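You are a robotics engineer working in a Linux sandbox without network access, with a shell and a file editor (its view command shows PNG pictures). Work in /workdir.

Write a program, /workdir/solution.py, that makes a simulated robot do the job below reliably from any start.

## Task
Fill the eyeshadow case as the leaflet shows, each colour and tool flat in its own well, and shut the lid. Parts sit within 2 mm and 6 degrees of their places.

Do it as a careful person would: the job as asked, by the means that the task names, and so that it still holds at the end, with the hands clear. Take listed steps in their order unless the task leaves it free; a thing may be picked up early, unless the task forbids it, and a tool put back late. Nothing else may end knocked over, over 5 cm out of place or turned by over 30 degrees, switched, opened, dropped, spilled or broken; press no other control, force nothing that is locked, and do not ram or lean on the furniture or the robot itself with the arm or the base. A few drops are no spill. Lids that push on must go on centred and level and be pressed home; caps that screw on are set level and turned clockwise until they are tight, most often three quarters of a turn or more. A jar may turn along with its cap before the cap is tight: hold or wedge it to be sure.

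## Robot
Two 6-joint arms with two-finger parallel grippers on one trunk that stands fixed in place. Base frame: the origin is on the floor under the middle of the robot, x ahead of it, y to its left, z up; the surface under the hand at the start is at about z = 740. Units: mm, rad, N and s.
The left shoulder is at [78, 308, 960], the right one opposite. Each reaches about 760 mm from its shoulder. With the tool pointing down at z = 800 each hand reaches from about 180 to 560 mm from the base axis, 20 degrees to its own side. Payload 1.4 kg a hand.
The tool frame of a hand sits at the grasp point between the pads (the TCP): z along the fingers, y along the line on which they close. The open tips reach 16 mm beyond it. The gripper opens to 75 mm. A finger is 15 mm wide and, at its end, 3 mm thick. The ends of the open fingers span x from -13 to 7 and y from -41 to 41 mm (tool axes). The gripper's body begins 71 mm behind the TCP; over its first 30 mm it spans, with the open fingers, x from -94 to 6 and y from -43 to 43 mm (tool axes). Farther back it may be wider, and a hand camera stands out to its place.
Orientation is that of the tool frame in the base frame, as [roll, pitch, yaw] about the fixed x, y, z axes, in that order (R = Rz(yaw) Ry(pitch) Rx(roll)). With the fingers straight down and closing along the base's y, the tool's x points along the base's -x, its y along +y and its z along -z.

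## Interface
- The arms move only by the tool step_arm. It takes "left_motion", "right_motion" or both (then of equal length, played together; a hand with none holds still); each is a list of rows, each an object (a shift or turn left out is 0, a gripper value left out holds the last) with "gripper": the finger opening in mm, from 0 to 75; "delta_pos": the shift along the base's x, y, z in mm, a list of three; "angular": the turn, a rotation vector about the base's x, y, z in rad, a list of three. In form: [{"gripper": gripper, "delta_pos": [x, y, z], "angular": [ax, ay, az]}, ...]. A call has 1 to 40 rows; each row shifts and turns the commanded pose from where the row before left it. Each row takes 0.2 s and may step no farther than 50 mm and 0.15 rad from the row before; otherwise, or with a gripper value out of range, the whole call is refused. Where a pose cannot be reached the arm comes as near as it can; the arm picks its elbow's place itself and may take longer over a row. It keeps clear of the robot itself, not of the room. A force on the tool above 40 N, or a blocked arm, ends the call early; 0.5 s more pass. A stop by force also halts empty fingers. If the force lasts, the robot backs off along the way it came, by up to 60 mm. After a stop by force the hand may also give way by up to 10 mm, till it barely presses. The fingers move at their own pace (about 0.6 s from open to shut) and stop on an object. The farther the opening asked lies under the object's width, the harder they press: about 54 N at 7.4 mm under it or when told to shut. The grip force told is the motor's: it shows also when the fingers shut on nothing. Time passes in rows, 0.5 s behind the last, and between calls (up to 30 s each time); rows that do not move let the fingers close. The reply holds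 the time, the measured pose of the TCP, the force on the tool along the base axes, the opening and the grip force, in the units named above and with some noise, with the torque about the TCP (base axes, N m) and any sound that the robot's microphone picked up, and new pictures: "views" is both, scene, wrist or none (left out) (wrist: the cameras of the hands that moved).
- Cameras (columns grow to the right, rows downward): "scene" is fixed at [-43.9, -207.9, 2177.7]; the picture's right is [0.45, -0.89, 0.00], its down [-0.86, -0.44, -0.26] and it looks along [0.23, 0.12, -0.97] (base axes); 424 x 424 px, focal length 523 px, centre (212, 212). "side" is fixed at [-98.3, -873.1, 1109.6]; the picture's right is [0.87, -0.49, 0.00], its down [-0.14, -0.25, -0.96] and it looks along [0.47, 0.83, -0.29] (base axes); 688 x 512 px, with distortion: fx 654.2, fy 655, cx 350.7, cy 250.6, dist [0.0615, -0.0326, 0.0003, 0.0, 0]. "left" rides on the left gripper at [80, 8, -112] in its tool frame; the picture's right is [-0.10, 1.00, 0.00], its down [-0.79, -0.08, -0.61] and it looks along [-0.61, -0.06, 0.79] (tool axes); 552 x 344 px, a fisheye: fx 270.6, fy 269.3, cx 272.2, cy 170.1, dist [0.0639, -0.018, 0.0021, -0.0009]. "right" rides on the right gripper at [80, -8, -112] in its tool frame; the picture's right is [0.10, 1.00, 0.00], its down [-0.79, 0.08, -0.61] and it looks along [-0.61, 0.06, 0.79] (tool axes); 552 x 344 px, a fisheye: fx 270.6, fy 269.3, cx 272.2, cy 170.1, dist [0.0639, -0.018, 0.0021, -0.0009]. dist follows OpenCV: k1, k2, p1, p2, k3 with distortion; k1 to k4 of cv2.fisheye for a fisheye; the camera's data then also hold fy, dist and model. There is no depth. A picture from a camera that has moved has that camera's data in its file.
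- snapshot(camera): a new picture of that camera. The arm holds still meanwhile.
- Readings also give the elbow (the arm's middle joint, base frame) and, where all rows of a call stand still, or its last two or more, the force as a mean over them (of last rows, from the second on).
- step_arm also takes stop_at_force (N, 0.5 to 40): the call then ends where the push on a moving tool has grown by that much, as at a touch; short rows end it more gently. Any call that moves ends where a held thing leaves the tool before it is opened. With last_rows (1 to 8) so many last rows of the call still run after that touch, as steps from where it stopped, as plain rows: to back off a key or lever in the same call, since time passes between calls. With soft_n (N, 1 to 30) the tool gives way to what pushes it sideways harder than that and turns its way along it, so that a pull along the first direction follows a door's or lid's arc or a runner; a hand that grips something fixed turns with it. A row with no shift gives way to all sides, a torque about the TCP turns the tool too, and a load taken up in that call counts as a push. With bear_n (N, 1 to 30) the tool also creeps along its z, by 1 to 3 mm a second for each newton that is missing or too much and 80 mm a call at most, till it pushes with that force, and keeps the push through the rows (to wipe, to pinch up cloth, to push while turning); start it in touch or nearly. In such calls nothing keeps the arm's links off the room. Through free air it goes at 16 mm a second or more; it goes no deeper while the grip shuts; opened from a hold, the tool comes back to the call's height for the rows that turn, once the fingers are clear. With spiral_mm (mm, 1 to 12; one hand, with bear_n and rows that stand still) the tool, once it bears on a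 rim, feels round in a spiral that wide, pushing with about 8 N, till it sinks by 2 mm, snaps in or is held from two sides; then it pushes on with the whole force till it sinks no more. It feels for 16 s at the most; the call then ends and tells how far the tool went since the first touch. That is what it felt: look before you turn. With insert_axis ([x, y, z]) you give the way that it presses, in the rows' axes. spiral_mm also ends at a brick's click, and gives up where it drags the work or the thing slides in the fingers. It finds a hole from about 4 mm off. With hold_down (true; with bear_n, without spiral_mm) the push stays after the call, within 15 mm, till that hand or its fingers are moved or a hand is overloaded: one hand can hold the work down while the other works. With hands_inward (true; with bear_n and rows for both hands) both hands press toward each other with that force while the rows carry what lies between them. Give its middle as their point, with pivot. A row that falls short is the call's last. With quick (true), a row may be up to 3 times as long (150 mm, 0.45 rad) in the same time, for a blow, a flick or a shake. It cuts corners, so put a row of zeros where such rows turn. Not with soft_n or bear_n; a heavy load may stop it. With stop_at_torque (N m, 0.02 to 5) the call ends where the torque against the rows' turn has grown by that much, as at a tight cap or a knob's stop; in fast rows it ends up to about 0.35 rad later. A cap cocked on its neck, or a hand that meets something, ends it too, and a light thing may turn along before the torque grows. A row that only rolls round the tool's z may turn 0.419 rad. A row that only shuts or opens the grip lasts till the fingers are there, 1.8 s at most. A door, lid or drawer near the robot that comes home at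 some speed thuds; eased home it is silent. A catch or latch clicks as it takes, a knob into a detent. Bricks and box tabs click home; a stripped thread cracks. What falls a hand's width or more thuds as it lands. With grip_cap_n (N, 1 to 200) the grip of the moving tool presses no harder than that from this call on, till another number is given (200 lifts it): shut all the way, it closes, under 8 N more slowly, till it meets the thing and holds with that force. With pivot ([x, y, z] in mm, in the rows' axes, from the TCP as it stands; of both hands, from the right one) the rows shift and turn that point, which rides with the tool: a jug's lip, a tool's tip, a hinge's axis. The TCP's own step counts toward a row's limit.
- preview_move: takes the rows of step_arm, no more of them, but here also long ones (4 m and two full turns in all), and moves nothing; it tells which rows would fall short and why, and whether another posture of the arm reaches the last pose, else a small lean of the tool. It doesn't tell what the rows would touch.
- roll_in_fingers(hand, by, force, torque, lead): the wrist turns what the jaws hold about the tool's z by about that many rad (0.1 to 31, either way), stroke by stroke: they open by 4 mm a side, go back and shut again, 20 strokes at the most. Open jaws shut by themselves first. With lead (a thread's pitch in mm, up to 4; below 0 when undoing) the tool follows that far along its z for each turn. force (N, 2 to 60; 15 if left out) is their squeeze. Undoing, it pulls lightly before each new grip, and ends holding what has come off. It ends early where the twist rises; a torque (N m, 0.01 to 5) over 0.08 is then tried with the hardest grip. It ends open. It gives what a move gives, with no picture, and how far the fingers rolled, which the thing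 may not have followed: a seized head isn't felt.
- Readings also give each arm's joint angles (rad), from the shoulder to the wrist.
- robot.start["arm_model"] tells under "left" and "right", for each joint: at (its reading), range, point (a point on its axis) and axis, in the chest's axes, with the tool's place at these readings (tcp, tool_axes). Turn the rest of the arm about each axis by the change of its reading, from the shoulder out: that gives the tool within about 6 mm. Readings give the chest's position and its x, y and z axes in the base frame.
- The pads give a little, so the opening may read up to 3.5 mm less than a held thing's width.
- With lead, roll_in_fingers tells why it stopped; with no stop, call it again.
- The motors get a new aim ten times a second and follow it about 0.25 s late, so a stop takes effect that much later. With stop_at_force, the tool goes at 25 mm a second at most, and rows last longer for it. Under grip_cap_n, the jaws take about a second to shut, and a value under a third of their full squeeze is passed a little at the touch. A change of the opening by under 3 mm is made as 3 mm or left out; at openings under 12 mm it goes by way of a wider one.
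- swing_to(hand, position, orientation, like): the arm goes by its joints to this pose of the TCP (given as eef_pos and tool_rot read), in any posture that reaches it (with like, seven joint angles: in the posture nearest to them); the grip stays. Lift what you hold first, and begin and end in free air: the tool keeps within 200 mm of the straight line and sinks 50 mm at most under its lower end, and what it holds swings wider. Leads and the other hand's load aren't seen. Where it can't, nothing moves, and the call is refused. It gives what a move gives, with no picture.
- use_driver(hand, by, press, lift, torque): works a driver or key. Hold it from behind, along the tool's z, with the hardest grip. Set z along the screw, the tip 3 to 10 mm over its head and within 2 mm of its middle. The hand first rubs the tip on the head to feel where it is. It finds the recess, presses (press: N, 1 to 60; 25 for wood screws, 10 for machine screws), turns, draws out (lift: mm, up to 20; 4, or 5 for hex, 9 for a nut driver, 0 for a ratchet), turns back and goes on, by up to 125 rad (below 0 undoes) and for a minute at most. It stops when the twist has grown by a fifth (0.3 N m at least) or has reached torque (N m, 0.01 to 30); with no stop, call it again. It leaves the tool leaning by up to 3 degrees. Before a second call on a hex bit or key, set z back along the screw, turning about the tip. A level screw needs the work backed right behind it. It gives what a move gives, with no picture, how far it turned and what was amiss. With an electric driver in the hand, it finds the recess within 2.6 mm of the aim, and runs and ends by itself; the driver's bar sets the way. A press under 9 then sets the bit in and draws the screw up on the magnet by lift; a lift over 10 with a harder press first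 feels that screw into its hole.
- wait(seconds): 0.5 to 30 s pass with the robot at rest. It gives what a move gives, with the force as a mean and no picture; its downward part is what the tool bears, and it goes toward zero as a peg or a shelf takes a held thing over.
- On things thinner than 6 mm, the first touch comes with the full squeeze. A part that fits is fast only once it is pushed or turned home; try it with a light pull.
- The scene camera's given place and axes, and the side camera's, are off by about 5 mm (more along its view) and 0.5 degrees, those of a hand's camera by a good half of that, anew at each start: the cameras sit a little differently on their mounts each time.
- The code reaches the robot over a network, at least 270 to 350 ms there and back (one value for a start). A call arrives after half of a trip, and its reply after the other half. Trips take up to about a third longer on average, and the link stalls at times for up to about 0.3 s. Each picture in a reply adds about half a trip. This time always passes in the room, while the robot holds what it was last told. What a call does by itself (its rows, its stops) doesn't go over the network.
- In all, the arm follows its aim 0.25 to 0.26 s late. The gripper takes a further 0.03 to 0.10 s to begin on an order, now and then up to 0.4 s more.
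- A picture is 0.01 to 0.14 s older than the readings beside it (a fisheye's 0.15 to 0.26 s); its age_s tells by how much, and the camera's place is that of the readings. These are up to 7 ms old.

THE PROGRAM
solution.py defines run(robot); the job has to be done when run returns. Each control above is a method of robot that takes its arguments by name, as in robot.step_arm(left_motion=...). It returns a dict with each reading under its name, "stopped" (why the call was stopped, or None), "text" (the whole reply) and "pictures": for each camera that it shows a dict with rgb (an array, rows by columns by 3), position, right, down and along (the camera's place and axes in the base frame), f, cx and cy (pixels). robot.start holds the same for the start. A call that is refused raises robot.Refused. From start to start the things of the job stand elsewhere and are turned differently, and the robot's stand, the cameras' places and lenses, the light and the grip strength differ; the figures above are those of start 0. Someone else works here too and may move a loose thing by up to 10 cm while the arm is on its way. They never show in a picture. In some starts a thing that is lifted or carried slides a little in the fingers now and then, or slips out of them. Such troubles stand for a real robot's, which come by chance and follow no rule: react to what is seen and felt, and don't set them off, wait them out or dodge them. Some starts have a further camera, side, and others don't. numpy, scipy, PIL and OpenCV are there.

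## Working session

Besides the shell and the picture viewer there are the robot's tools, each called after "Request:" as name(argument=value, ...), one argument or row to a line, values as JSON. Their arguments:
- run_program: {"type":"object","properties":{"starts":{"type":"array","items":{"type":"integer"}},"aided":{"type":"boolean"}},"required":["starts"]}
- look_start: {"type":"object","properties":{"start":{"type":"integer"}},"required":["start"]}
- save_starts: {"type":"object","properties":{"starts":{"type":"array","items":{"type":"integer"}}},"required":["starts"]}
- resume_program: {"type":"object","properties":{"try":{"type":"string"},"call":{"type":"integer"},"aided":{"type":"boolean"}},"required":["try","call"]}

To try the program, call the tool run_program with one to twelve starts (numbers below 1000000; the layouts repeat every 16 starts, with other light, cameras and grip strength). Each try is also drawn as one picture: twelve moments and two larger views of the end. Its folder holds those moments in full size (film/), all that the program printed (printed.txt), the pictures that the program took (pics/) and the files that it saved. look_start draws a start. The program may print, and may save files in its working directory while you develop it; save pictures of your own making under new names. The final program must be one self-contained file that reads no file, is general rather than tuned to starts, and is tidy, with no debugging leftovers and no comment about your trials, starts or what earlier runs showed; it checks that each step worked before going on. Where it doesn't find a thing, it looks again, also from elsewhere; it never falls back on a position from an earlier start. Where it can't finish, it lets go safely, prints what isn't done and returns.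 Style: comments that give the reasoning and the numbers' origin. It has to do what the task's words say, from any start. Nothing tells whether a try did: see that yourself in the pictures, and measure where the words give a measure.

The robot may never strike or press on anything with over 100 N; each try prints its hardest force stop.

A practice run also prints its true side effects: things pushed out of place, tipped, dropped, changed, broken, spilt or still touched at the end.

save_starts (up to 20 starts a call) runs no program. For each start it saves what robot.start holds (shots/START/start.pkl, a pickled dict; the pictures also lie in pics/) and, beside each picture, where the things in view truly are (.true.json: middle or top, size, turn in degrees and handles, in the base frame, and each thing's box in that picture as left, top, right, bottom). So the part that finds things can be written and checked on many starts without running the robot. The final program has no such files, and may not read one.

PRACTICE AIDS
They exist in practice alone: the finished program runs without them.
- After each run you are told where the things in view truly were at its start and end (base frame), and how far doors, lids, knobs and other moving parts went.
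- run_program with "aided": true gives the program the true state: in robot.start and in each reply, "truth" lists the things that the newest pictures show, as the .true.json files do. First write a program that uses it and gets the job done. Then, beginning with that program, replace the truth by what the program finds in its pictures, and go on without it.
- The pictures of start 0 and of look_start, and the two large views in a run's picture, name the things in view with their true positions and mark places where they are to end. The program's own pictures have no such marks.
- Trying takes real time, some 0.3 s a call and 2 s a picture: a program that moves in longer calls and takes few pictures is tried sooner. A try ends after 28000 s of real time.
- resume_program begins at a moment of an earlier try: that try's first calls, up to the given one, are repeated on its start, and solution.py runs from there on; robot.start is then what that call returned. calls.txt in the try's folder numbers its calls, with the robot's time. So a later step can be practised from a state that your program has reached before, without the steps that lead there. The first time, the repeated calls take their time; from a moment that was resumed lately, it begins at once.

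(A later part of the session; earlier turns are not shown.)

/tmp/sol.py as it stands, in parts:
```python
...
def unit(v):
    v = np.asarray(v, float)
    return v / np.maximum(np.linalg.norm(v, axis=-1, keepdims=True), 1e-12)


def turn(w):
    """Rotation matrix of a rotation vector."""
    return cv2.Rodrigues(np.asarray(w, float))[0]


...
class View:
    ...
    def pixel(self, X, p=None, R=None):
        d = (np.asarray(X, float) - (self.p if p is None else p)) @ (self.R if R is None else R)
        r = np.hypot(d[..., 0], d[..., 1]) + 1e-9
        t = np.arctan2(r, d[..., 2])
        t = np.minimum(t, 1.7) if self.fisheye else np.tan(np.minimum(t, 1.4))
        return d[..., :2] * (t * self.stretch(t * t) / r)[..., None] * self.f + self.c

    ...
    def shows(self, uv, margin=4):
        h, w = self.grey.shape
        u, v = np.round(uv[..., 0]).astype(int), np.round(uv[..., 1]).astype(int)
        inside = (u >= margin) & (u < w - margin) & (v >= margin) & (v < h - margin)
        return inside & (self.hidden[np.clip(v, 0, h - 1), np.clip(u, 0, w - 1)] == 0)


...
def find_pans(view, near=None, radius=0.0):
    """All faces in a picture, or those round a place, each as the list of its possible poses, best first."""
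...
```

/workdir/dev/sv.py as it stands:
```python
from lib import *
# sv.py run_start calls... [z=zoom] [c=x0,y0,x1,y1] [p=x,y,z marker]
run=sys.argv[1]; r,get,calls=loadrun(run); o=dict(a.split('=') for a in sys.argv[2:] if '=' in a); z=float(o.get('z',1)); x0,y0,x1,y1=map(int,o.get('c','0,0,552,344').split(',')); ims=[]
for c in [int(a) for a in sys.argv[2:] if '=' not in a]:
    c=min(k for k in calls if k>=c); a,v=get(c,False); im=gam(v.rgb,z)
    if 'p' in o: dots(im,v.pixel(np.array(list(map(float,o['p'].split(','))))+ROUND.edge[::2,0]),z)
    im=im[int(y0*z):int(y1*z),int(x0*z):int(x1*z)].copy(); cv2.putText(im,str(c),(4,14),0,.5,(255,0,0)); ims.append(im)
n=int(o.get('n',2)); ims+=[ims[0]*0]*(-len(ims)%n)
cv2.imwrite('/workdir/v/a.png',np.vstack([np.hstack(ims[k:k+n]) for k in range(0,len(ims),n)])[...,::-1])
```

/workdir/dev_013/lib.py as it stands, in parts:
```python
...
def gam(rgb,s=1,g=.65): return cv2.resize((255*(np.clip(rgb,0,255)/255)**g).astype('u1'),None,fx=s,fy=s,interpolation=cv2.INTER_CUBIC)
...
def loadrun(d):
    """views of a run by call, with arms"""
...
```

```bash
cd /workdir; awk '$1>=205 && $1<=365' runs/017_start58/log.txt | grep -v -E " (settle|trim|off|round|TEXT)" | cut -c1-260 | head -90
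```

```text
207 572 sits? grey 1 0.14 [ 0.49 -0.22  0.17] [-0.28  0.11] 0.96 0.98
207 572 DONE grey
209 575 note ((metal -34 -25 12 57 1.4) (black -40 -68 21 52 2.9) (applicator 125 -234 10 5 1.8) (pencil 85 -237 6 0 1.7))
211 582 note ((metal -42 -29 13 100 2.2) (pencil 73 -231 10 6 1.6))
213 587 note ()
216 595 note ((metal -34 -34 14 0 2.1) (champagne -154 -88 3 35 4.8))
216 595 found black [-40.03 -68.09  21.41] [-0.71 -0.35  0.61] 5.20 False 2.91
216 595 plan black 7.88 (right (0 -30) 0.78) False
218 603 gone None
218 603 note ((black -74 -101 17 45 2.9) (pencil 92 -240 6 0 1.9))
220 609 note ((metal -37 -25 9 0 1.5) (brush -70 -6 11 3 3.0) (pencil 72 -230 10 6 1.7))
222 615 note ()
224 621 note ((metal -36 -22 9 0 1.7) (pencil 76 -228 9 3 2.0))
226 628 note ((metal -33 -24 12 38 1.2))
226 628 found metal [-32.25 -22.66   9.11] [-0.04 -0.02  1.  ] 0.00 False 1.81
226 628 plan metal 14.78 (right (0 50) 2.45) False
228 637 blind
231 646 closed 25.20 32.10
232 647 not felt False
234 651 put down [ -61.  -189.     5.9] [ 0.01 -1.    0.  ] 6.33
239 666 note ((applicator 135 -237 7 0 1.5) (pencil 89 -237 7 0 1.3))
242 672 note ()
244 680 note ((rose -101 -269 1 0 1.9) (pearl -29 -397 -11 0 2.9) (metal -64 -177 6 92 4.7) (metal 140 -205 11 34 4.6) (metal -196 -306 -6 11 4.9) (applicator 119 -228 10 5 2.7) (pencil 78 -231 9 3 2.1))
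247 693 note ((blue -32 224 1 0 1.7) (orange -126 171 -6 91 4.4) (pink -125 298 -6 25 3.2) (metal -138 220 -11 0 2.7) (metal -116 172 -4 46 3.5))
249 697 note ((blue -32 223 1 0 1.5) (pink -125 298 -6 89 3.1) (metal -138 220 -11 0 3.7))
252 707 note ((bronze 26 -221 1 0 1.6) (champagne 87 -324 1 0 1.7) (rose -99 -271 1 0 2.6) (metal -63 -188 6 90 1.9) (pearl -36 -403 9 66 3.0) (pencil 84 -237 6 0 1.8))
254 713 note ((bronze 27 -220 1 1 1.9) (metal -62 -187 6 90 2.0) (pencil 85 -236 6 0 1.1))
256 718 note ((bronze 26 -220 1 0 2.9) (rose -88 -270 11 18 2.3) (metal -62 -188 8 45 4.0))
256 718 found metal [ -62.56 -187.88    7.26] [ 0.03 -1.    0.01] -7.60 False 2.16
256 718 plan metal 15.46 (right (0 -120) 1.55) False
258 725 blind
260 730 closed 25.50 41.20
261 731 not felt False
263 736 put down [ -61.   -189.     -3.81] [-0.26 -0.   -0.97] 1.53
268 750 note ()
271 756 note ((pearl -32 -399 -11 1 2.2) (rose -104 -270 1 0 1.9) (bronze 18 -220 1 1 2.5) (metal -62 -189 1 0 4.0) (brush -71 -8 9 0 3.2) (pencil 62 -235 13 10 2.0))
273 762 note ((pearl -29 -401 -11 0 2.2) (champagne 83 -320 1 0 2.7) (bronze 24 -220 1 1 1.5) (metal -59 -189 2 0 2.9) (metal 159 -234 1 1 4.4) (rose -100 -270 10 31 3.2) (champagne -38 -375 -4 24 4.4))
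275 771 note ((metal -58 -189 1 0 2.6) (bronze 27 -219 2 0 1.6) (rose -101 -272 2 0 2.2) (pearl -184 -180 9 73 5.0) (applicator 129 -232 10 5 1.1) (pencil 85 -236 6 0 1.2))
277 778 note ((rose -99 -271 1 0 2.4) (bronze 31 -208 10 21 2.4))
279 786 note ((metal -55 -189 1 0 2.5) (rose -99 -272 1 0 2.4))
281 790 note ((metal -57 -189 1 0 3.4))
281 790 found metal [ -56.52 -188.88    1.17] [0.01 0.   1.  ] -7.60 True 2.76
281 790 plan metal 20.48 (right (0 50) 2.23) False
283 798 blind
285 806 touch [ 4.95  0.48 -3.88]
285 806 blind
286 807 blind
289 815 closed 25.50 41.40
290 816 not felt False
292 820 put down [ -61.   -210.      6.63] [0.04 1.   0.09] 6.20
297 835 note ((applicator 131 -237 7 0 1.5) (pencil 86 -237 7 0 1.2))
300 844 note ((pearl -28 -401 -11 0 2.2) (champagne 84 -320 1 0 2.7) (bronze 25 -220 1 1 1.5) (metal 160 -234 2 1 3.9) (rose -99 -271 9 30 3.7))
302 851 note ((pearl -33 -399 -11 1 2.3) (rose -104 -270 2 0 2.0) (bronze 18 -220 1 1 2.5) (champagne -115 -268 -4 31 2.8) (brush -72 -8 9 0 3.6))
304 858 note ((bronze 27 -219 2 1 1.7) (rose -100 -272 2 0 2.3) (pearl -187 -181 9 82 3.5) (champagne -151 -144 -2 19 4.1) (applicator 129 -232 9 4 1.2) (pencil 85 -236 6 0 1.3))
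306 870 note ((bronze 28 -220 1 0 2.0) (rose -99 -271 1 0 2.4) (champagne -120 -316 -4 93 3.8) (rose 126 -240 18 93 4.4) (champagne -159 -65 -4 86 4.7) (metal -57 -217 9 56 3.9) (pencil 86 -236 7 0 1.2))
308 878 note ((blue -27 227 1 0 2.9) (metal -137 217 -5 80 3.4))
310 885 note ((bronze 24 -215 1 0 2.3) (rose -100 -269 1 0 2.1) (metal 7 103 9 0 1.7) (metal -60 -204 7 34 3.6))
312 894 note ()
314 901 note ((teal 73 205 1 0 1.7) (brush -65 11 8 1 4.7))
318 913 note ((blue -31 223 1 0 1.6) (pink -125 299 -6 89 3.2) (metal -138 220 -11 0 2.4))
320 917 note ((blue -35 224 1 0 2.2) (metal -140 220 -11 0 2.3) (pink -127 298 -6 89 4.8))
320 917 found metal [-138.6   220.09  -11.47] [ 0. -0.  1.] -19.60 True 2.37
320 917 plan metal 26.25 (left (0 47) 1.98) False
322 924 sight [-138.6   220.09  -11.47] [-0.78  1.86 -0.  ] [-0.18  0.03 -0.  ] 0.94 -0.49
324 931 touch [ 1.87 -1.02 -5.83]
324 931 sight [-139.37  221.95  -11.47] [ 5.19 -3.64  0.  ] [-0.23 -0.02  0.  ] 0.94 -0.02
325 932 blind
327 937 closed 25.50 41.00
328 938 not felt False
330 943 put down [-61.   294.     5.85] [0.29 0.96 0.  ] 6.27
335 957 note ()
337 965 note ((metal 4 118 9 0 2.7) (blue -32 228 1 0 1.7) (brown -40 355 -4 77 2.4) (red 40 354 -5 34 2.8))
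340 971 note ((blue -31 225 1 0 1.8) (teal 71 206 1 0 2.3) (metal 7 107 9 0 3.5))
342 979 note ()
344 984 note ((blue -31 224 1 0 2.1))
346 995 note ((teal 70 205 1 0 2.5) (metal 7 104 9 0 2.0) (metal 55 189 4 10 4.6))
346 995 found metal [  7.34 103.93   8.97] [0. 0. 1.] 0.00 True 1.97
346 995 plan metal 34.01 (left (0 47) 2.00) False
348 1004 sight [  7.34 103.93   8.97] [0.84 4.55 0.  ] [ 0.14  0.1  -0.  ] 1.00 0.06
351 1012 closed 21.40 0.50
351 1012 NOT HELD 21.40
355 1022 note ((metal 6 112 15 81 2.4) (brush -66 14 9 0 4.2))
358 1027 note ()
360 1034 note ((blue -31 225 1 0 2.0) (teal 71 206 1 0 2.1) (metal 5 108 10 84 2.3))
362 1040 note ((brush -72 5 14 8 3.3))
362 1040 found metal [  5.33 107.77  10.47] [-0.96  0.28  0.11] -3.80 False 2.27
362 1040 plan metal inf None False
362 1040 FAILED black no hand can take the black
364 1046 note ((purple 254 315 -11 0 2.1))
364 1046 found purple [253.97 315.23 -10.59] [-0.  0.  1.] -19.60 True 2.08
```

```bash
cd /workdir; awk '$1>=76 && $1<=148' runs/017_start62/log.txt | grep -v -E " (trim|off|TEXT)" | cut -c1-260 | head -60; cat runs/017_start62/printed.txt | head; echo; awk '$1>=222 && $1<=300' runs/017_start49/log.txt | grep -v -E " (trim|off|TEXT)" | cut -c1-260 | head -40
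```

```text
77 266 note ((purple 119 176 2 0 1.9) (pink -32 294 6 100 3.0) (brown 34 234 7 81 2.7))
79 273 note ((orange -107 20 1 0 2.2) (brown 34 234 5 104 3.3) (grey 258 278 -11 0 2.9) (black 50 74 13 18 4.7) (blue -98 186 8 75 2.3) (white 96 325 1 0 3.8) (pink -34 292 8 70 2.9))
82 285 note ((purple 116 173 6 91 3.1) (white 87 336 1 0 1.9) (brown 30 243 1 0 3.2) (champagne -148 -102 -4 16 4.9) (orange -115 31 2 4 3.1) (yellow 135 231 1 0 1.9) (champagne -123 -98 -5 13 4.8) (pearl -100 296 -2 21 4.2) (brush -59 2 14 0 3.3))
86 303 note ((black 146 353 -3 50 1.5) (grey 251 282 -11 0 3.4))
88 309 note ((blue -98 187 1 0 2.3) (black 145 351 -4 48 2.0) (metal 88 325 1 0 2.1) (pink -32 294 1 0 1.7) (grey 251 279 -11 0 2.7) (white -78 59 16 55 5.0))
90 315 note ((brown 33 235 1 0 3.3) (yellow 135 228 1 0 1.9) (pink -32 294 1 0 1.8) (purple 114 176 1 0 1.9) (black 147 351 -4 47 1.5) (grey 251 287 -5 79 2.6) (metal 48 253 4 12 4.3))
92 323 note ((blue -98 186 1 0 3.0) (brown 33 235 1 0 1.3) (yellow 134 226 1 0 1.5) (purple 114 175 1 0 1.9) (grey 252 278 -11 0 2.1) (champagne -101 102 12 94 4.7))
94 334 note ((brown 32 235 1 0 1.7) (pink -34 293 1 0 1.9) (blue -100 182 6 97 2.1) (champagne 312 160 -5 14 4.7))
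96 342 note ((pink -33 293 1 0 1.4) (white 89 324 1 0 2.3) (grey 252 278 -11 0 3.2))
98 350 note ((brown 34 234 1 0 1.8) (yellow 135 226 1 0 3.0) (white 88 323 1 0 1.4))
101 362 note ((bronze -62 -212 1 0 3.4) (rose 83 -316 1 0 2.4) (metal 329 -301 8 101 4.9) (pearl -8 -317 3 3 2.9) (pencil 86 -236 7 0 1.9))
103 372 note ((bronze -62 -214 2 0 3.4) (champagne -123 -144 -2 20 2.1) (rose 128 -223 11 52 4.7) (applicator 131 -236 6 0 1.3))
105 381 note ((bronze -63 -215 2 0 1.5) (pearl -11 -315 1 0 1.6) (pearl 307 -180 -4 33 3.3) (metal 159 -240 2 0 4.5) (metal 93 -241 7 15 3.8) (pencil 78 -238 9 4 1.6))
108 391 note ((teal -85 357 -6 89 4.1) (black 143 353 -4 48 2.2) (metal 157 349 11 24 2.5) (black -69 119 7 12 4.8) (metal -96 153 2 0 5.0))
110 398 note ((blue -99 188 1 0 1.5) (metal 7 239 3 8 4.9))
113 406 note ((blue -99 187 1 0 2.0))
115 411 note ((brown 32 236 1 0 2.2) (white 86 324 1 0 1.6))
117 416 note ((brown 34 235 1 0 3.5) (yellow 135 227 1 0 1.9) (purple 115 175 1 0 1.6) (champagne -88 106 12 24 4.2))
119 428 note ()
121 439 note ((blue -99 188 1 0 3.2) (champagne -189 116 -6 9 3.8) (brush -66 25 11 3 3.9))
123 447 note ((pink -34 292 1 0 1.6) (white 85 322 1 0 2.0) (brown 32 235 1 0 1.6) (blue -98 187 1 0 3.0) (green -118 -65 -3 53 3.5) (champagne 233 170 -8 7 3.0) (brush -69 3 11 10 3.9) (pencil 85 -234 6 0 3.2))
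125 454 note ((orange -110 31 1 0 2.1) (pearl -11 -313 1 0 2.6) (blue -99 187 1 0 1.5) (bronze -63 -212 2 0 2.2) (green -120 -67 -3 52 2.2) (champagne -123 -142 -2 20 2.1))
127 461 note ((blue -99 187 1 0 2.1) (orange -109 32 1 0 1.8) (red -126 126 -6 89 4.3))
129 466 note ((blue -98 187 1 0 1.7))
132 471 note ((brush -75 6 12 5 2.5))
134 476 note ((orange -110 34 1 0 2.4) (blue -99 188 1 0 3.5) (red -126 126 -6 90 3.7))
134 476 found red [-125.57  126.16   -6.43] [-1.    0.08  0.01] -19.60 False 3.79
134 476 plan red 22.55 (left (0 -90) 4.25) False
136 481 blind
137 484   settle [1.84 1.69 2.97] [  1.15   2.84  12.26 -15.37  -6.41  -1.54] [  6.  18.  -4. -28.   7.   5.] [ 0.  1. -0. -1.  0.  0.]
137 484 round it [ 2.47 -0.33  2.97]
138 487   settle [2.67 0.76 1.58] [-0.63  2.44  5.45 -0.31 -4.21 -3.48] [  4.  19.  -5. -20.   7.   2.] [ 0.  1. -0. -1.  0.  0.]
138 487 round it [ 1.05 -1.4   0.1 ]
139 489 closed 25.60 43.20
140 490 held [ 5.33 -0.12 14.3 ] [1.   0.01 0.01] moved [-0.06 -0.12  0.  ] [-0.1  -1.23 -0.38] grow -0.13 1.00
142 495 FAILED red there is no room to set the red down
143 498   settle [ 0.53 -0.43 -1.04] [-0.06 -3.77  0.39  4.26  3.12 -0.06] [  8.  20. -10. -18.  14.   6.] [ 0.  1. -0. -1.  0.  0.]
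147 508 note ((teal -84 359 -6 89 3.8))

223 586 note ((brush -61 -273 1 0 1.3))
223 586 FAILED brush the brush does not go into its well
225 590 note ((rose 31 -255 1 0 1.8) (champagne 24 -350 -4 38 2.9))
227 594 note ((rose 27 -252 1 1 4.8))
229 603 note ((pearl 34 -177 2 0 2.8) (rose 32 -254 1 0 2.7) (champagne 27 -351 -3 38 1.9) (champagne -122 -169 -6 94 4.4) (grey 44 -212 6 21 4.6) (brush -62 -271 2 1 2.2) (pencil 86 -234 7 0 1.7))
231 612 note ((pearl 35 -178 1 0 2.3) (rose 32 -254 1 0 2.0) (metal 27 -333 4 14 2.8) (brush -62 -274 1 0 1.5) (pencil 86 -236 7 0 1.1))
234 620 note ((champagne 26 -350 -3 38 2.1) (rose 32 -254 1 0 3.1) (metal 24 -336 8 86 4.0) (applicator 131 -236 7 0 1.3) (pencil 87 -235 7 0 1.1))
236 627 note ((champagne 26 -350 -4 38 2.5) (metal 28 -336 9 90 3.0) (brush -61 -273 2 1 1.6))
238 636 note ((rose 32 -255 1 0 2.6) (champagne 26 -352 -1 43 3.3) (brush -61 -273 2 0 1.9))
240 645 note ((metal 28 -331 8 27 3.9) (brush -62 -274 2 0 1.4))
242 651 note ((pearl 31 -179 1 0 2.1) (rose 28 -254 1 1 3.3) (metal 161 -238 2 1 3.5) (champagne -164 -441 8 75 4.3) (grey -5 -256 7 29 4.2) (metal 9 -191 7 23 4.6) (applicator 127 -236 6 0 1.8) (pencil 84 -236 6 0 1.5))
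244 659 note ((rose 32 -255 2 0 2.2) (pearl 35 -179 2 3 2.3) (grey 67 -241 8 37 4.8) (applicator 131 -237 6 0 1.1) (brush -65 -277 2 1 2.4) (pencil 86 -237 7 0 1.2))
247 671 note ((pearl -120 -175 -4 101 3.7) (rose 32 -255 1 0 2.6) (pearl 35 -179 2 0 2.9) (grey 23 -154 6 22 3.3) (brush -61 -273 2 1 2.0) (pencil 86 -235 7 0 1.2))
249 680 note ((white 20 185 1 0 2.0) (pearl 33 -178 1 0 1.9) (red 85 244 1 0 2.6) (rose 30 -253 1 0 2.1) (green 85 185 1 0 2.4) (grey 197 161 1 0 3.8) (brush -61 -276 1 0 2.2))
251 690 note ((applicator 133 -233 7 0 0.9))
253 695 note ((applicator 132 -234 7 0 0.9) (pencil 87 -233 7 0 1.0))
255 700 note ((champagne 27 -351 -4 38 2.2) (pearl 35 -177 2 0 3.4) (metal -112 -181 6 93 4.6) (rose 32 -252 2 1 3.3) (brush -62 -271 2 0 3.2))
255 700 found metal [  28.02 -331.19    8.07] [ 0.04 -0.46  0.89] -7.60 False 3.90
255 700 plan metal 13.24 (right (2 60) 1.21) False
257 710 blind
258 714   settle [ 0.54  2.46 -0.09] [ -7.9   -6.59  10.29 -10.81  -2.9   -1.73] [  2.  12.  -6. -15.   7.   8.] [ 0.  1. -0. -1.  0.  0.]
258 714 round it [-2.17  1.29 -0.09]
259 716 closed 42.90 0.00
259 716 NOT HELD 42.90
263 728 note ((rose 30 -255 1 0 1.8) (champagne 266 -345 -10 0 3.9) (champagne 23 -351 -3 40 3.2) (metal 138 -252 12 100 4.3) (metal -170 54 -10 5 3.7) (applicator 129 -237 7 0 1.8) (brush -61 -272 1 0 1.2) (pencil 85 -236 7 0 1.7))
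266 738 note ((rose 30 -253 1 0 2.9) (metal 26 -338 -1 31 4.2) (pencil 85 -235 6 0 1.5))
268 747 note ((rose 32 -254 2 0 2.1) (pearl -121 -170 -5 94 4.4) (champagne 26 -351 -3 40 2.2) (brush -61 -271 2 1 1.9) (pencil 86 -234 7 0 1.7))
270 756 note ((pearl 35 -178 1 0 2.2) (rose 32 -254 1 0 1.8) (metal 24 -329 7 15 3.1) (brush -61 -274 1 0 1.4) (pencil 86 -236 7 0 1.1))
272 762 note ((champagne 26 -351 -4 37 2.1) (rose 32 -254 1 0 3.6) (applicator 131 -236 7 0 1.3) (pencil 87 -236 7 0 1.2))
274 768 note ((rose 32 -254 1 0 2.2) (champagne 26 -350 -3 37 2.6) (applicator 131 -236 7 0 1.9) (brush -61 -272 2 0 1.2))
276 773 note ((pearl 32 -178 1 0 2.0) (rose 29 -254 1 0 4.0) (metal 162 -237 1 1 4.0) (metal 10 -191 7 23 3.7) (applicator 127 -235 6 0 2.1) (pencil 84 -235 6 0 1.4))
278 781 note ((pearl 36 -177 2 0 3.4) (champagne 28 -351 -3 39 2.7) (rose 33 -252 2 1 3.4) (brush -61 -271 2 1 2.8))
280 792 note ((pearl 35 -180 1 1 2.0) (rose 33 -256 2 0 2.1) (pearl 396 -268 6 96 4.4) (applicator 132 -238 6 0 1.2) (brush -63 -277 2 1 2.6) (pencil 87 -238 7 0 1.2))
283 801 note ((pearl 35 -178 1 0 2.7) (rose 32 -254 2 0 4.0))
285 807 note ((rose 30 -254 1 0 2.0) (pearl 34 -178 1 0 2.0) (applicator 130 -235 6 0 1.4) (pencil 85 -236 7 0 1.3))
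287 813 note ((white 19 184 1 0 2.0) (pearl 32 -178 1 0 1.9) (rose 29 -253 1 0 2.2) (green 83 184 1 0 1.9) (grey 194 159 1 0 3.5) (brush -62 -275 1 0 1.9))
289 823 note ((applicator 133 -232 7 0 0.9))
291 828 note ((applicator 132 -236 7 0 0.9) (pencil 87 -235 7 0 1.0))
293 833 note ((rose 33 -254 1 0 2.0) (pearl 36 -177 1 0 3.2) (champagne 24 -353 -2 37 2.5) (metal -123 -140 -3 61 3.8) (champagne 228 -334 -4 18 4.7))
295 841 note ((applicator 132 -239 2 0 0.9))
```

```bash
cd /workdir/dev; python3 sv.py 017_start49 231 234 236 238 240 257 z=1.3 n=2; python3 - <<'E'
from lib import *
r,get,calls=loadrun('017_start49')
for n,t in r['truth'].items():
    if 'bronze' in n or 'champ' in n: print(n,turn([0,0,-r['yaw']])@(np.array(t['centre'])-r['origin']),{k:v for k,v in t.items() if k not in('name',)})
E
```

```text
deep champagne pan [  15.  -334.    -8.6] {'centre': [415.0, -458.0, 751.0], 'size': [49.0, 28.0, 9.0], 'yaw': -180.0, 'tilt': 37, 'foot_top_z': [739.0, 764.0]}
deep bronze pan [-131.  -163.    -5.6] {'centre': [269.0, -287.0, 754.0], 'size': [49.0, 28.0, 9.0], 'yaw': 91.0, 'tilt': 90, 'foot_top_z': [740.0, 768.0]}
```

View /workdir/v/a.png

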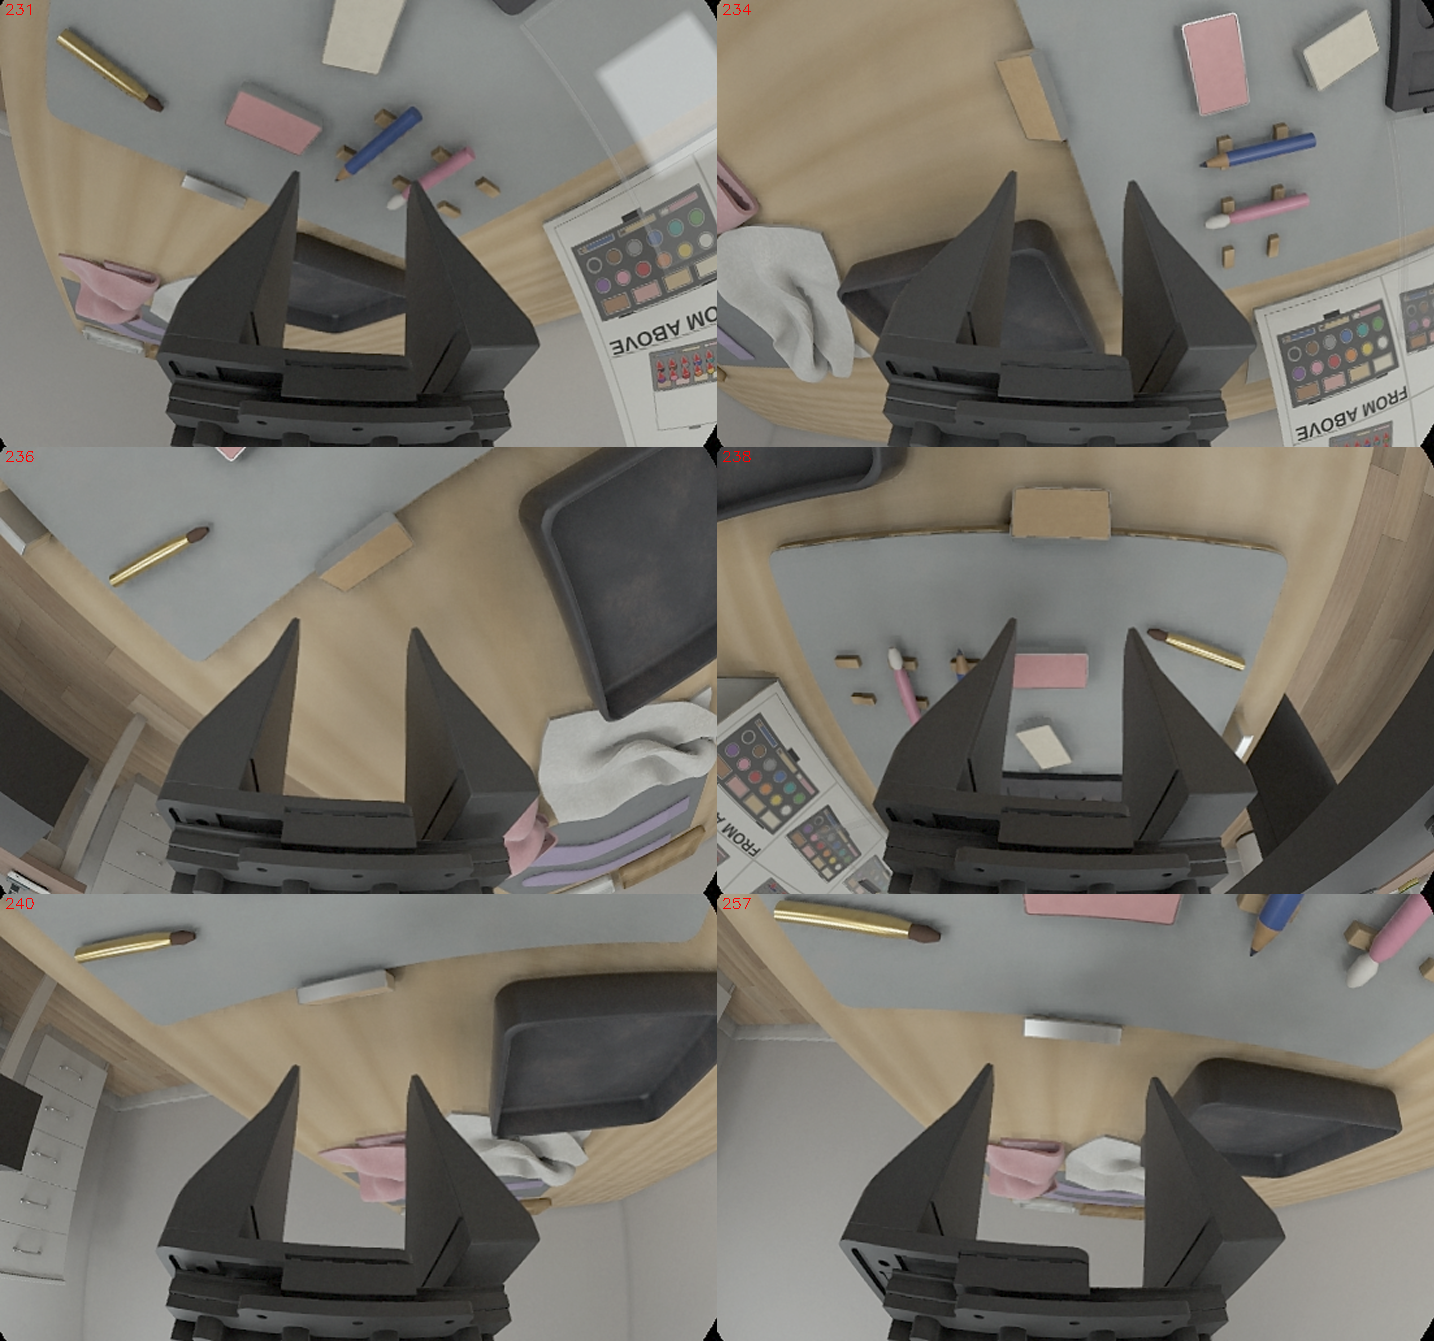

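```bash
cd /workdir/dev; cat > t_tmp.py <<'E'
from lib import *
r,get,calls=loadrun('017_start49')
P=np.array([-126.,-167,-5.6]); n=np.array([-1.,0,0]); out=[]
for c in calls:
    a,v=get(c,False); uv=v.pixel(P)
    if v.shows(uv,5) and unit(v.p-P)@n>0.05: out.append((round(unit(v.p-P)@n,2),c,round(np.linalg.norm(v.p-P)),uv.round()))
print(sorted(out,key=lambda o:-o[0])); ims=[]
for _,c,_,uv in sorted(out,key=lambda o:-o[0])[:6]:
    a,v=get(c,False); u,w=uv.astype(int); im=np.pad(gam(v.rgb),((60,60),(60,60),(0,0)))[w:w+120,u:u+120]; ims.append(cv2.resize(im,None,fx=2,fy=2,interpolation=cv2.INTER_CUBIC))
    print(c,[(f[0].name,f[0].p.round(),round(f[0].doubt,1),round(f[0].support,2)) for f in find_pans(v,P,60)])
cv2.imwrite('../v/a.png',np.hstack(ims)[...,::-1])
E
python3 t_tmp.py
```

```text
[(np.float64(0.55), 362, 208, array([494.,  17.])), (np.float64(0.46), 335, 272, array([409., 147.])), (np.float64(0.44), 341, 218, array([487.,  34.])), (np.float64(0.42), 372, 198, array([294., 198.])), (np.float64(0.39), 98, 121, array([518.,  16.])), (np.float64(0.39), 100, 122, array([517.,  14.])), (np.float64(0.39), 163, 122, array([517.,  14.])), (np.float64(0.21), 359, 579, array([ 68., 222.])), (np.float64(0.19), 333, 181, array([300.,  47.])), (np.float64(0.18), 310, 567, array([ 38., 277.])), (np.float64(0.16), 54, 261, array([204.,   9.])), (np.float64(0.06), 337, 193, array([127.,  28.]))]
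362 [('bronze', array([-125., -176.,   -5.]), np.float64(3.9), np.float64(0.95))]
335 [('bronze', array([-125., -176.,   -5.]), np.float64(3.9), np.float64(0.95))]
341 [('bronze', array([-125., -176.,   -5.]), np.float64(3.1), np.float64(1.0)), ('pearl', array([-114., -170.,    0.]), np.float64(3.7), np.float64(0.84))]
372 [('bronze', array([-127., -179.,   -5.]), np.float64(4.7), np.float64(0.87))]
98 []
100 []
```

View /workdir/v/a.png

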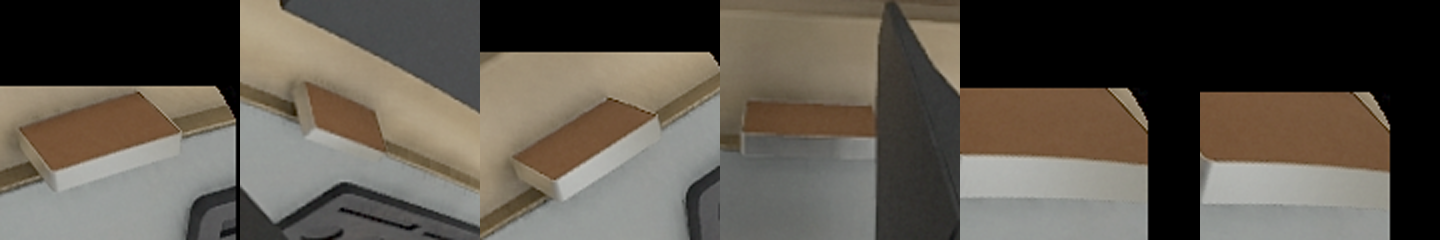

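```bash
cd /workdir; awk '$1>=330 && $1<=400' runs/017_start49/log.txt | grep -v -E " (trim|off|TEXT)" | cut -c1-220 | head -40
```

```text
331 960 note ((pearl 34 -178 2 0 2.5) (pencil 86 -237 6 0 1.6))
333 966 note ((brush -62 -274 1 0 1.4))
335 970 note ((rose 28 -255 1 0 2.2) (bronze -125 -176 -5 88 3.9) (brush -61 -272 1 0 1.5))
337 977 note ((pearl 31 -177 1 0 1.8) (metal -182 -314 -11 0 4.6) (metal 138 -209 12 31 4.5) (applicator 121 -230 9 4 2.1) (brush -62 -275 1 0 1.9))
339 984 note ((champagne 234 -126 -10 0 3.6) (applicator 132 -235 6 0 1.0))
341 989 note ((champagne -172 -386 5 59 3.9) (applicator 130 -235 6 0 2.2) (brush -60 -272 1 1 1.3) (pencil 86 -235 6 0 1.9))
343 995 note ((champagne 35 -361 2 47 3.1))
345 1002 note ((rose 32 -253 1 0 2.3) (champagne -131 -218 -11 0 4.3) (metal -117 -177 0 27 4.4) (pearl 275 -57 10 75 4.4) (pearl 37 -178 3 6 3.5) (applicator 132 -235 7 0 1.0) (pencil 87 -234 7 0 1.0))
347 1010 note ((teal -98 192 1 0 4.0) (white 24 179 6 86 3.4) (purple 314 238 -11 0 2.8) (white 376 240 -6 97 4.3) (champagne -158 242 -6 9 3.0) (grey 204 160 1 0 3.7))
349 1021 note ((red 91 241 2 0 1.7) (orange 29 354 -4 36 2.5) (white 25 181 1 0 3.0) (brown -26 304 7 78 2.4) (metal -182 -39 -11 0 4.7) (teal -96 190 8 74 3.7) (champagne 153 375 -4 14 4.4))
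352 1030 note ()
355 1042 note ((purple 310 244 -11 0 2.1) (black -98 242 1 0 2.6) (blue -49 356 -5 34 2.3))
357 1048 note ((white 20 188 1 0 1.9) (green 84 188 1 0 1.4) (yellow 147 303 1 0 1.7) (red 84 246 1 0 1.7) (black -100 240 1 0 2.2) (blue -50 355 -6 86 2.0) (orange 24 354 -4 36 1.8) (brown -21 310 6 104 4.5) (grey 198 1
359 1055 note ((teal -100 194 1 0 1.8) (blue -55 355 -6 98 1.8))
362 1064 note ((pearl 29 -178 1 0 2.4) (rose 26 -253 1 0 2.6) (bronze -125 -176 -5 92 3.9) (metal 154 -235 3 3 3.7) (champagne -188 -352 4 95 4.4) (metal 1 -187 6 14 4.3) (brush -62 -272 1 1 1.5) (pencil 75 -235 10 5 1.9
364 1070 note ((applicator 132 -235 7 0 0.9))
366 1076 note ((applicator 132 -235 7 0 0.9) (pencil 87 -235 7 0 1.0))
368 1080 note ((pearl 35 -178 1 0 2.6) (rose 32 -254 2 0 3.0))
370 1087 note ((pearl 261 100 -4 91 4.7) (champagne -119 -181 -5 91 4.9) (pearl 276 -107 1 30 3.2) (metal -209 -193 -3 16 4.7) (applicator 129 -230 8 3 2.6))
372 1097 note ((bronze -127 -179 -5 89 4.7) (black -228 -146 -6 89 4.2))
374 1103 note ()
376 1112 note ((pearl -169 -179 10 78 3.8) (champagne -107 -125 7 99 3.1) (rose 31 -254 2 0 2.8) (pearl 34 -178 2 0 2.9) (applicator 132 -240 1 0 1.2) (brush -63 -275 2 0 2.4) (pencil 85 -236 7 0 1.1))
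379 1123 note ((champagne 27 -354 -1 44 2.4))
381 1134 note ((rose -2 -606 3 31 4.4) (rose -11 -612 -1 22 4.5))
384 1148 note ((yellow 150 300 1 0 2.1) (green 87 179 6 95 3.1) (pearl -162 241 9 83 3.4) (red 85 244 2 0 2.7) (grey -23 -61 6 5 4.6) (champagne -157 -102 -4 14 4.5) (grey -89 232 1 0 4.7))
388 1165 note ((yellow 147 305 1 0 2.0) (blue -53 354 -6 103 3.5) (orange 23 355 -5 35 3.4) (pink 195 355 -4 72 2.5) (pearl 265 196 8 62 4.5) (pearl -66 317 10 18 3.3))
390 1171 note ((orange 17 359 -6 98 3.5) (blue -54 360 -6 88 2.1))
392 1176 note ((purple 304 243 -11 0 2.1) (black -99 240 1 0 1.9) (red 83 244 1 0 1.9) (green 83 187 1 0 1.8) (white 20 187 1 0 1.2) (grey 196 167 2 0 3.7))
394 1188 note ((purple 308 242 -11 0 1.7) (yellow 147 301 1 0 2.4) (brown -27 307 1 0 3.0))
396 1193 note ((blue -49 355 -5 34 2.0) (metal -114 592 -3 17 3.0) (champagne -152 442 -4 97 4.4))
398 1199 note ()
400 1205 note ((champagne -73 625 2 30 4.1))
```

```bash
cd /workdir; awk '$1>=364 && $1<=425' runs/017_start58/log.txt | grep -v -E " (trim|off|TEXT|sits)" | cut -c1-260 | head -40; cd dev;  python3 sv.py 017_start58 364 372 378 385 391 z=1.3 n=2
```

```text
364 1046 note ((purple 254 315 -11 0 2.1))
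364 1046 found purple [253.97 315.23 -10.59] [-0.  0.  1.] -19.60 True 2.08
364 1046 plan purple inf None False
364 1046 shove 0.34 [253.97 315.23 -10.59] [236.93 290.65  -6.87] [244.13 342.15  -6.87] [ 0.78 -0.11 -0.62] [ 0.61 -0.09  0.79] 18.40
366 1054   settle [ 2.13 -0.29 -0.24] [ -0.45 -11.59  16.26   5.25  -1.5   -5.34] [  3.  20.  -5. -18.   7.   4.] [ 0.  1. -1. -1.  0.  0.]
367 1059 shoved [ 2.04 -0.66 -0.24] [ 0.04  0.66 -4.12]
370 1066 note ((purple 271 338 -11 0 2.3))
372 1072 note ((purple 267 341 -11 0 1.6))
374 1077 note ()
377 1083 note ()
379 1089 note ((brush -68 19 9 0 4.2))
381 1095 note ()
383 1103 note ((purple 271 338 -11 0 1.8) (red 44 354 -4 35 2.5) (brown -36 356 -5 33 1.5) (pearl -244 392 5 90 4.4) (metal 43 338 5 103 3.9) (metal -32 346 -4 38 3.7) (champagne 410 562 -3 18 4.8))
385 1111 note ((purple 268 341 -11 0 1.7) (pearl 282 263 9 93 2.9))
385 1111 found purple [268.   340.79 -10.62] [ 0. -0.  1.] -19.60 True 1.73
385 1111 plan purple inf None False
385 1111 shove 4.09 [268.   340.79 -10.62] [251.9  315.59  -6.87] [254.63 342.45  -6.87] [ 0.78 -0.08 -0.62] [ 0.61 -0.06  0.79] 7.69
387 1122   settle [-0.65 -0.34 -5.19] [ -0.8  -23.46  36.26 -23.73  -1.25  -5.99] [ 2.  8.  3. -7.  6.  4.] [ 0.  1. -1.  0.  0.  0.]
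388 1126 shoved [-0.69 -0.25 -5.19] [ 0.81 -0.64 -3.07]
391 1133 note ((purple 276 352 -11 0 2.7))
391 1133 found purple [275.94 351.7  -10.6 ] [-0.  0.  1.] -19.60 True 2.71
391 1133 plan purple inf None False
391 1133 FAILED purple no hand can take the purple
397 1152 CHECK FAILED grey
401 1160 DONE check
408 1185 swept [ -7.46   6.21 -16.42] (2.50 -0.20 -3.00)
412 1205 pressed 2.46 False (-4.40 6.20 6.70)
419 1232 swept [ 12.3  -14.85   3.79] (0.00 -3.50 1.80)
423 1250 pressed 9.87 True (2.60 0.30 12.60)
424 1253 DONE shut
425 1256 END cpu 214.80
```

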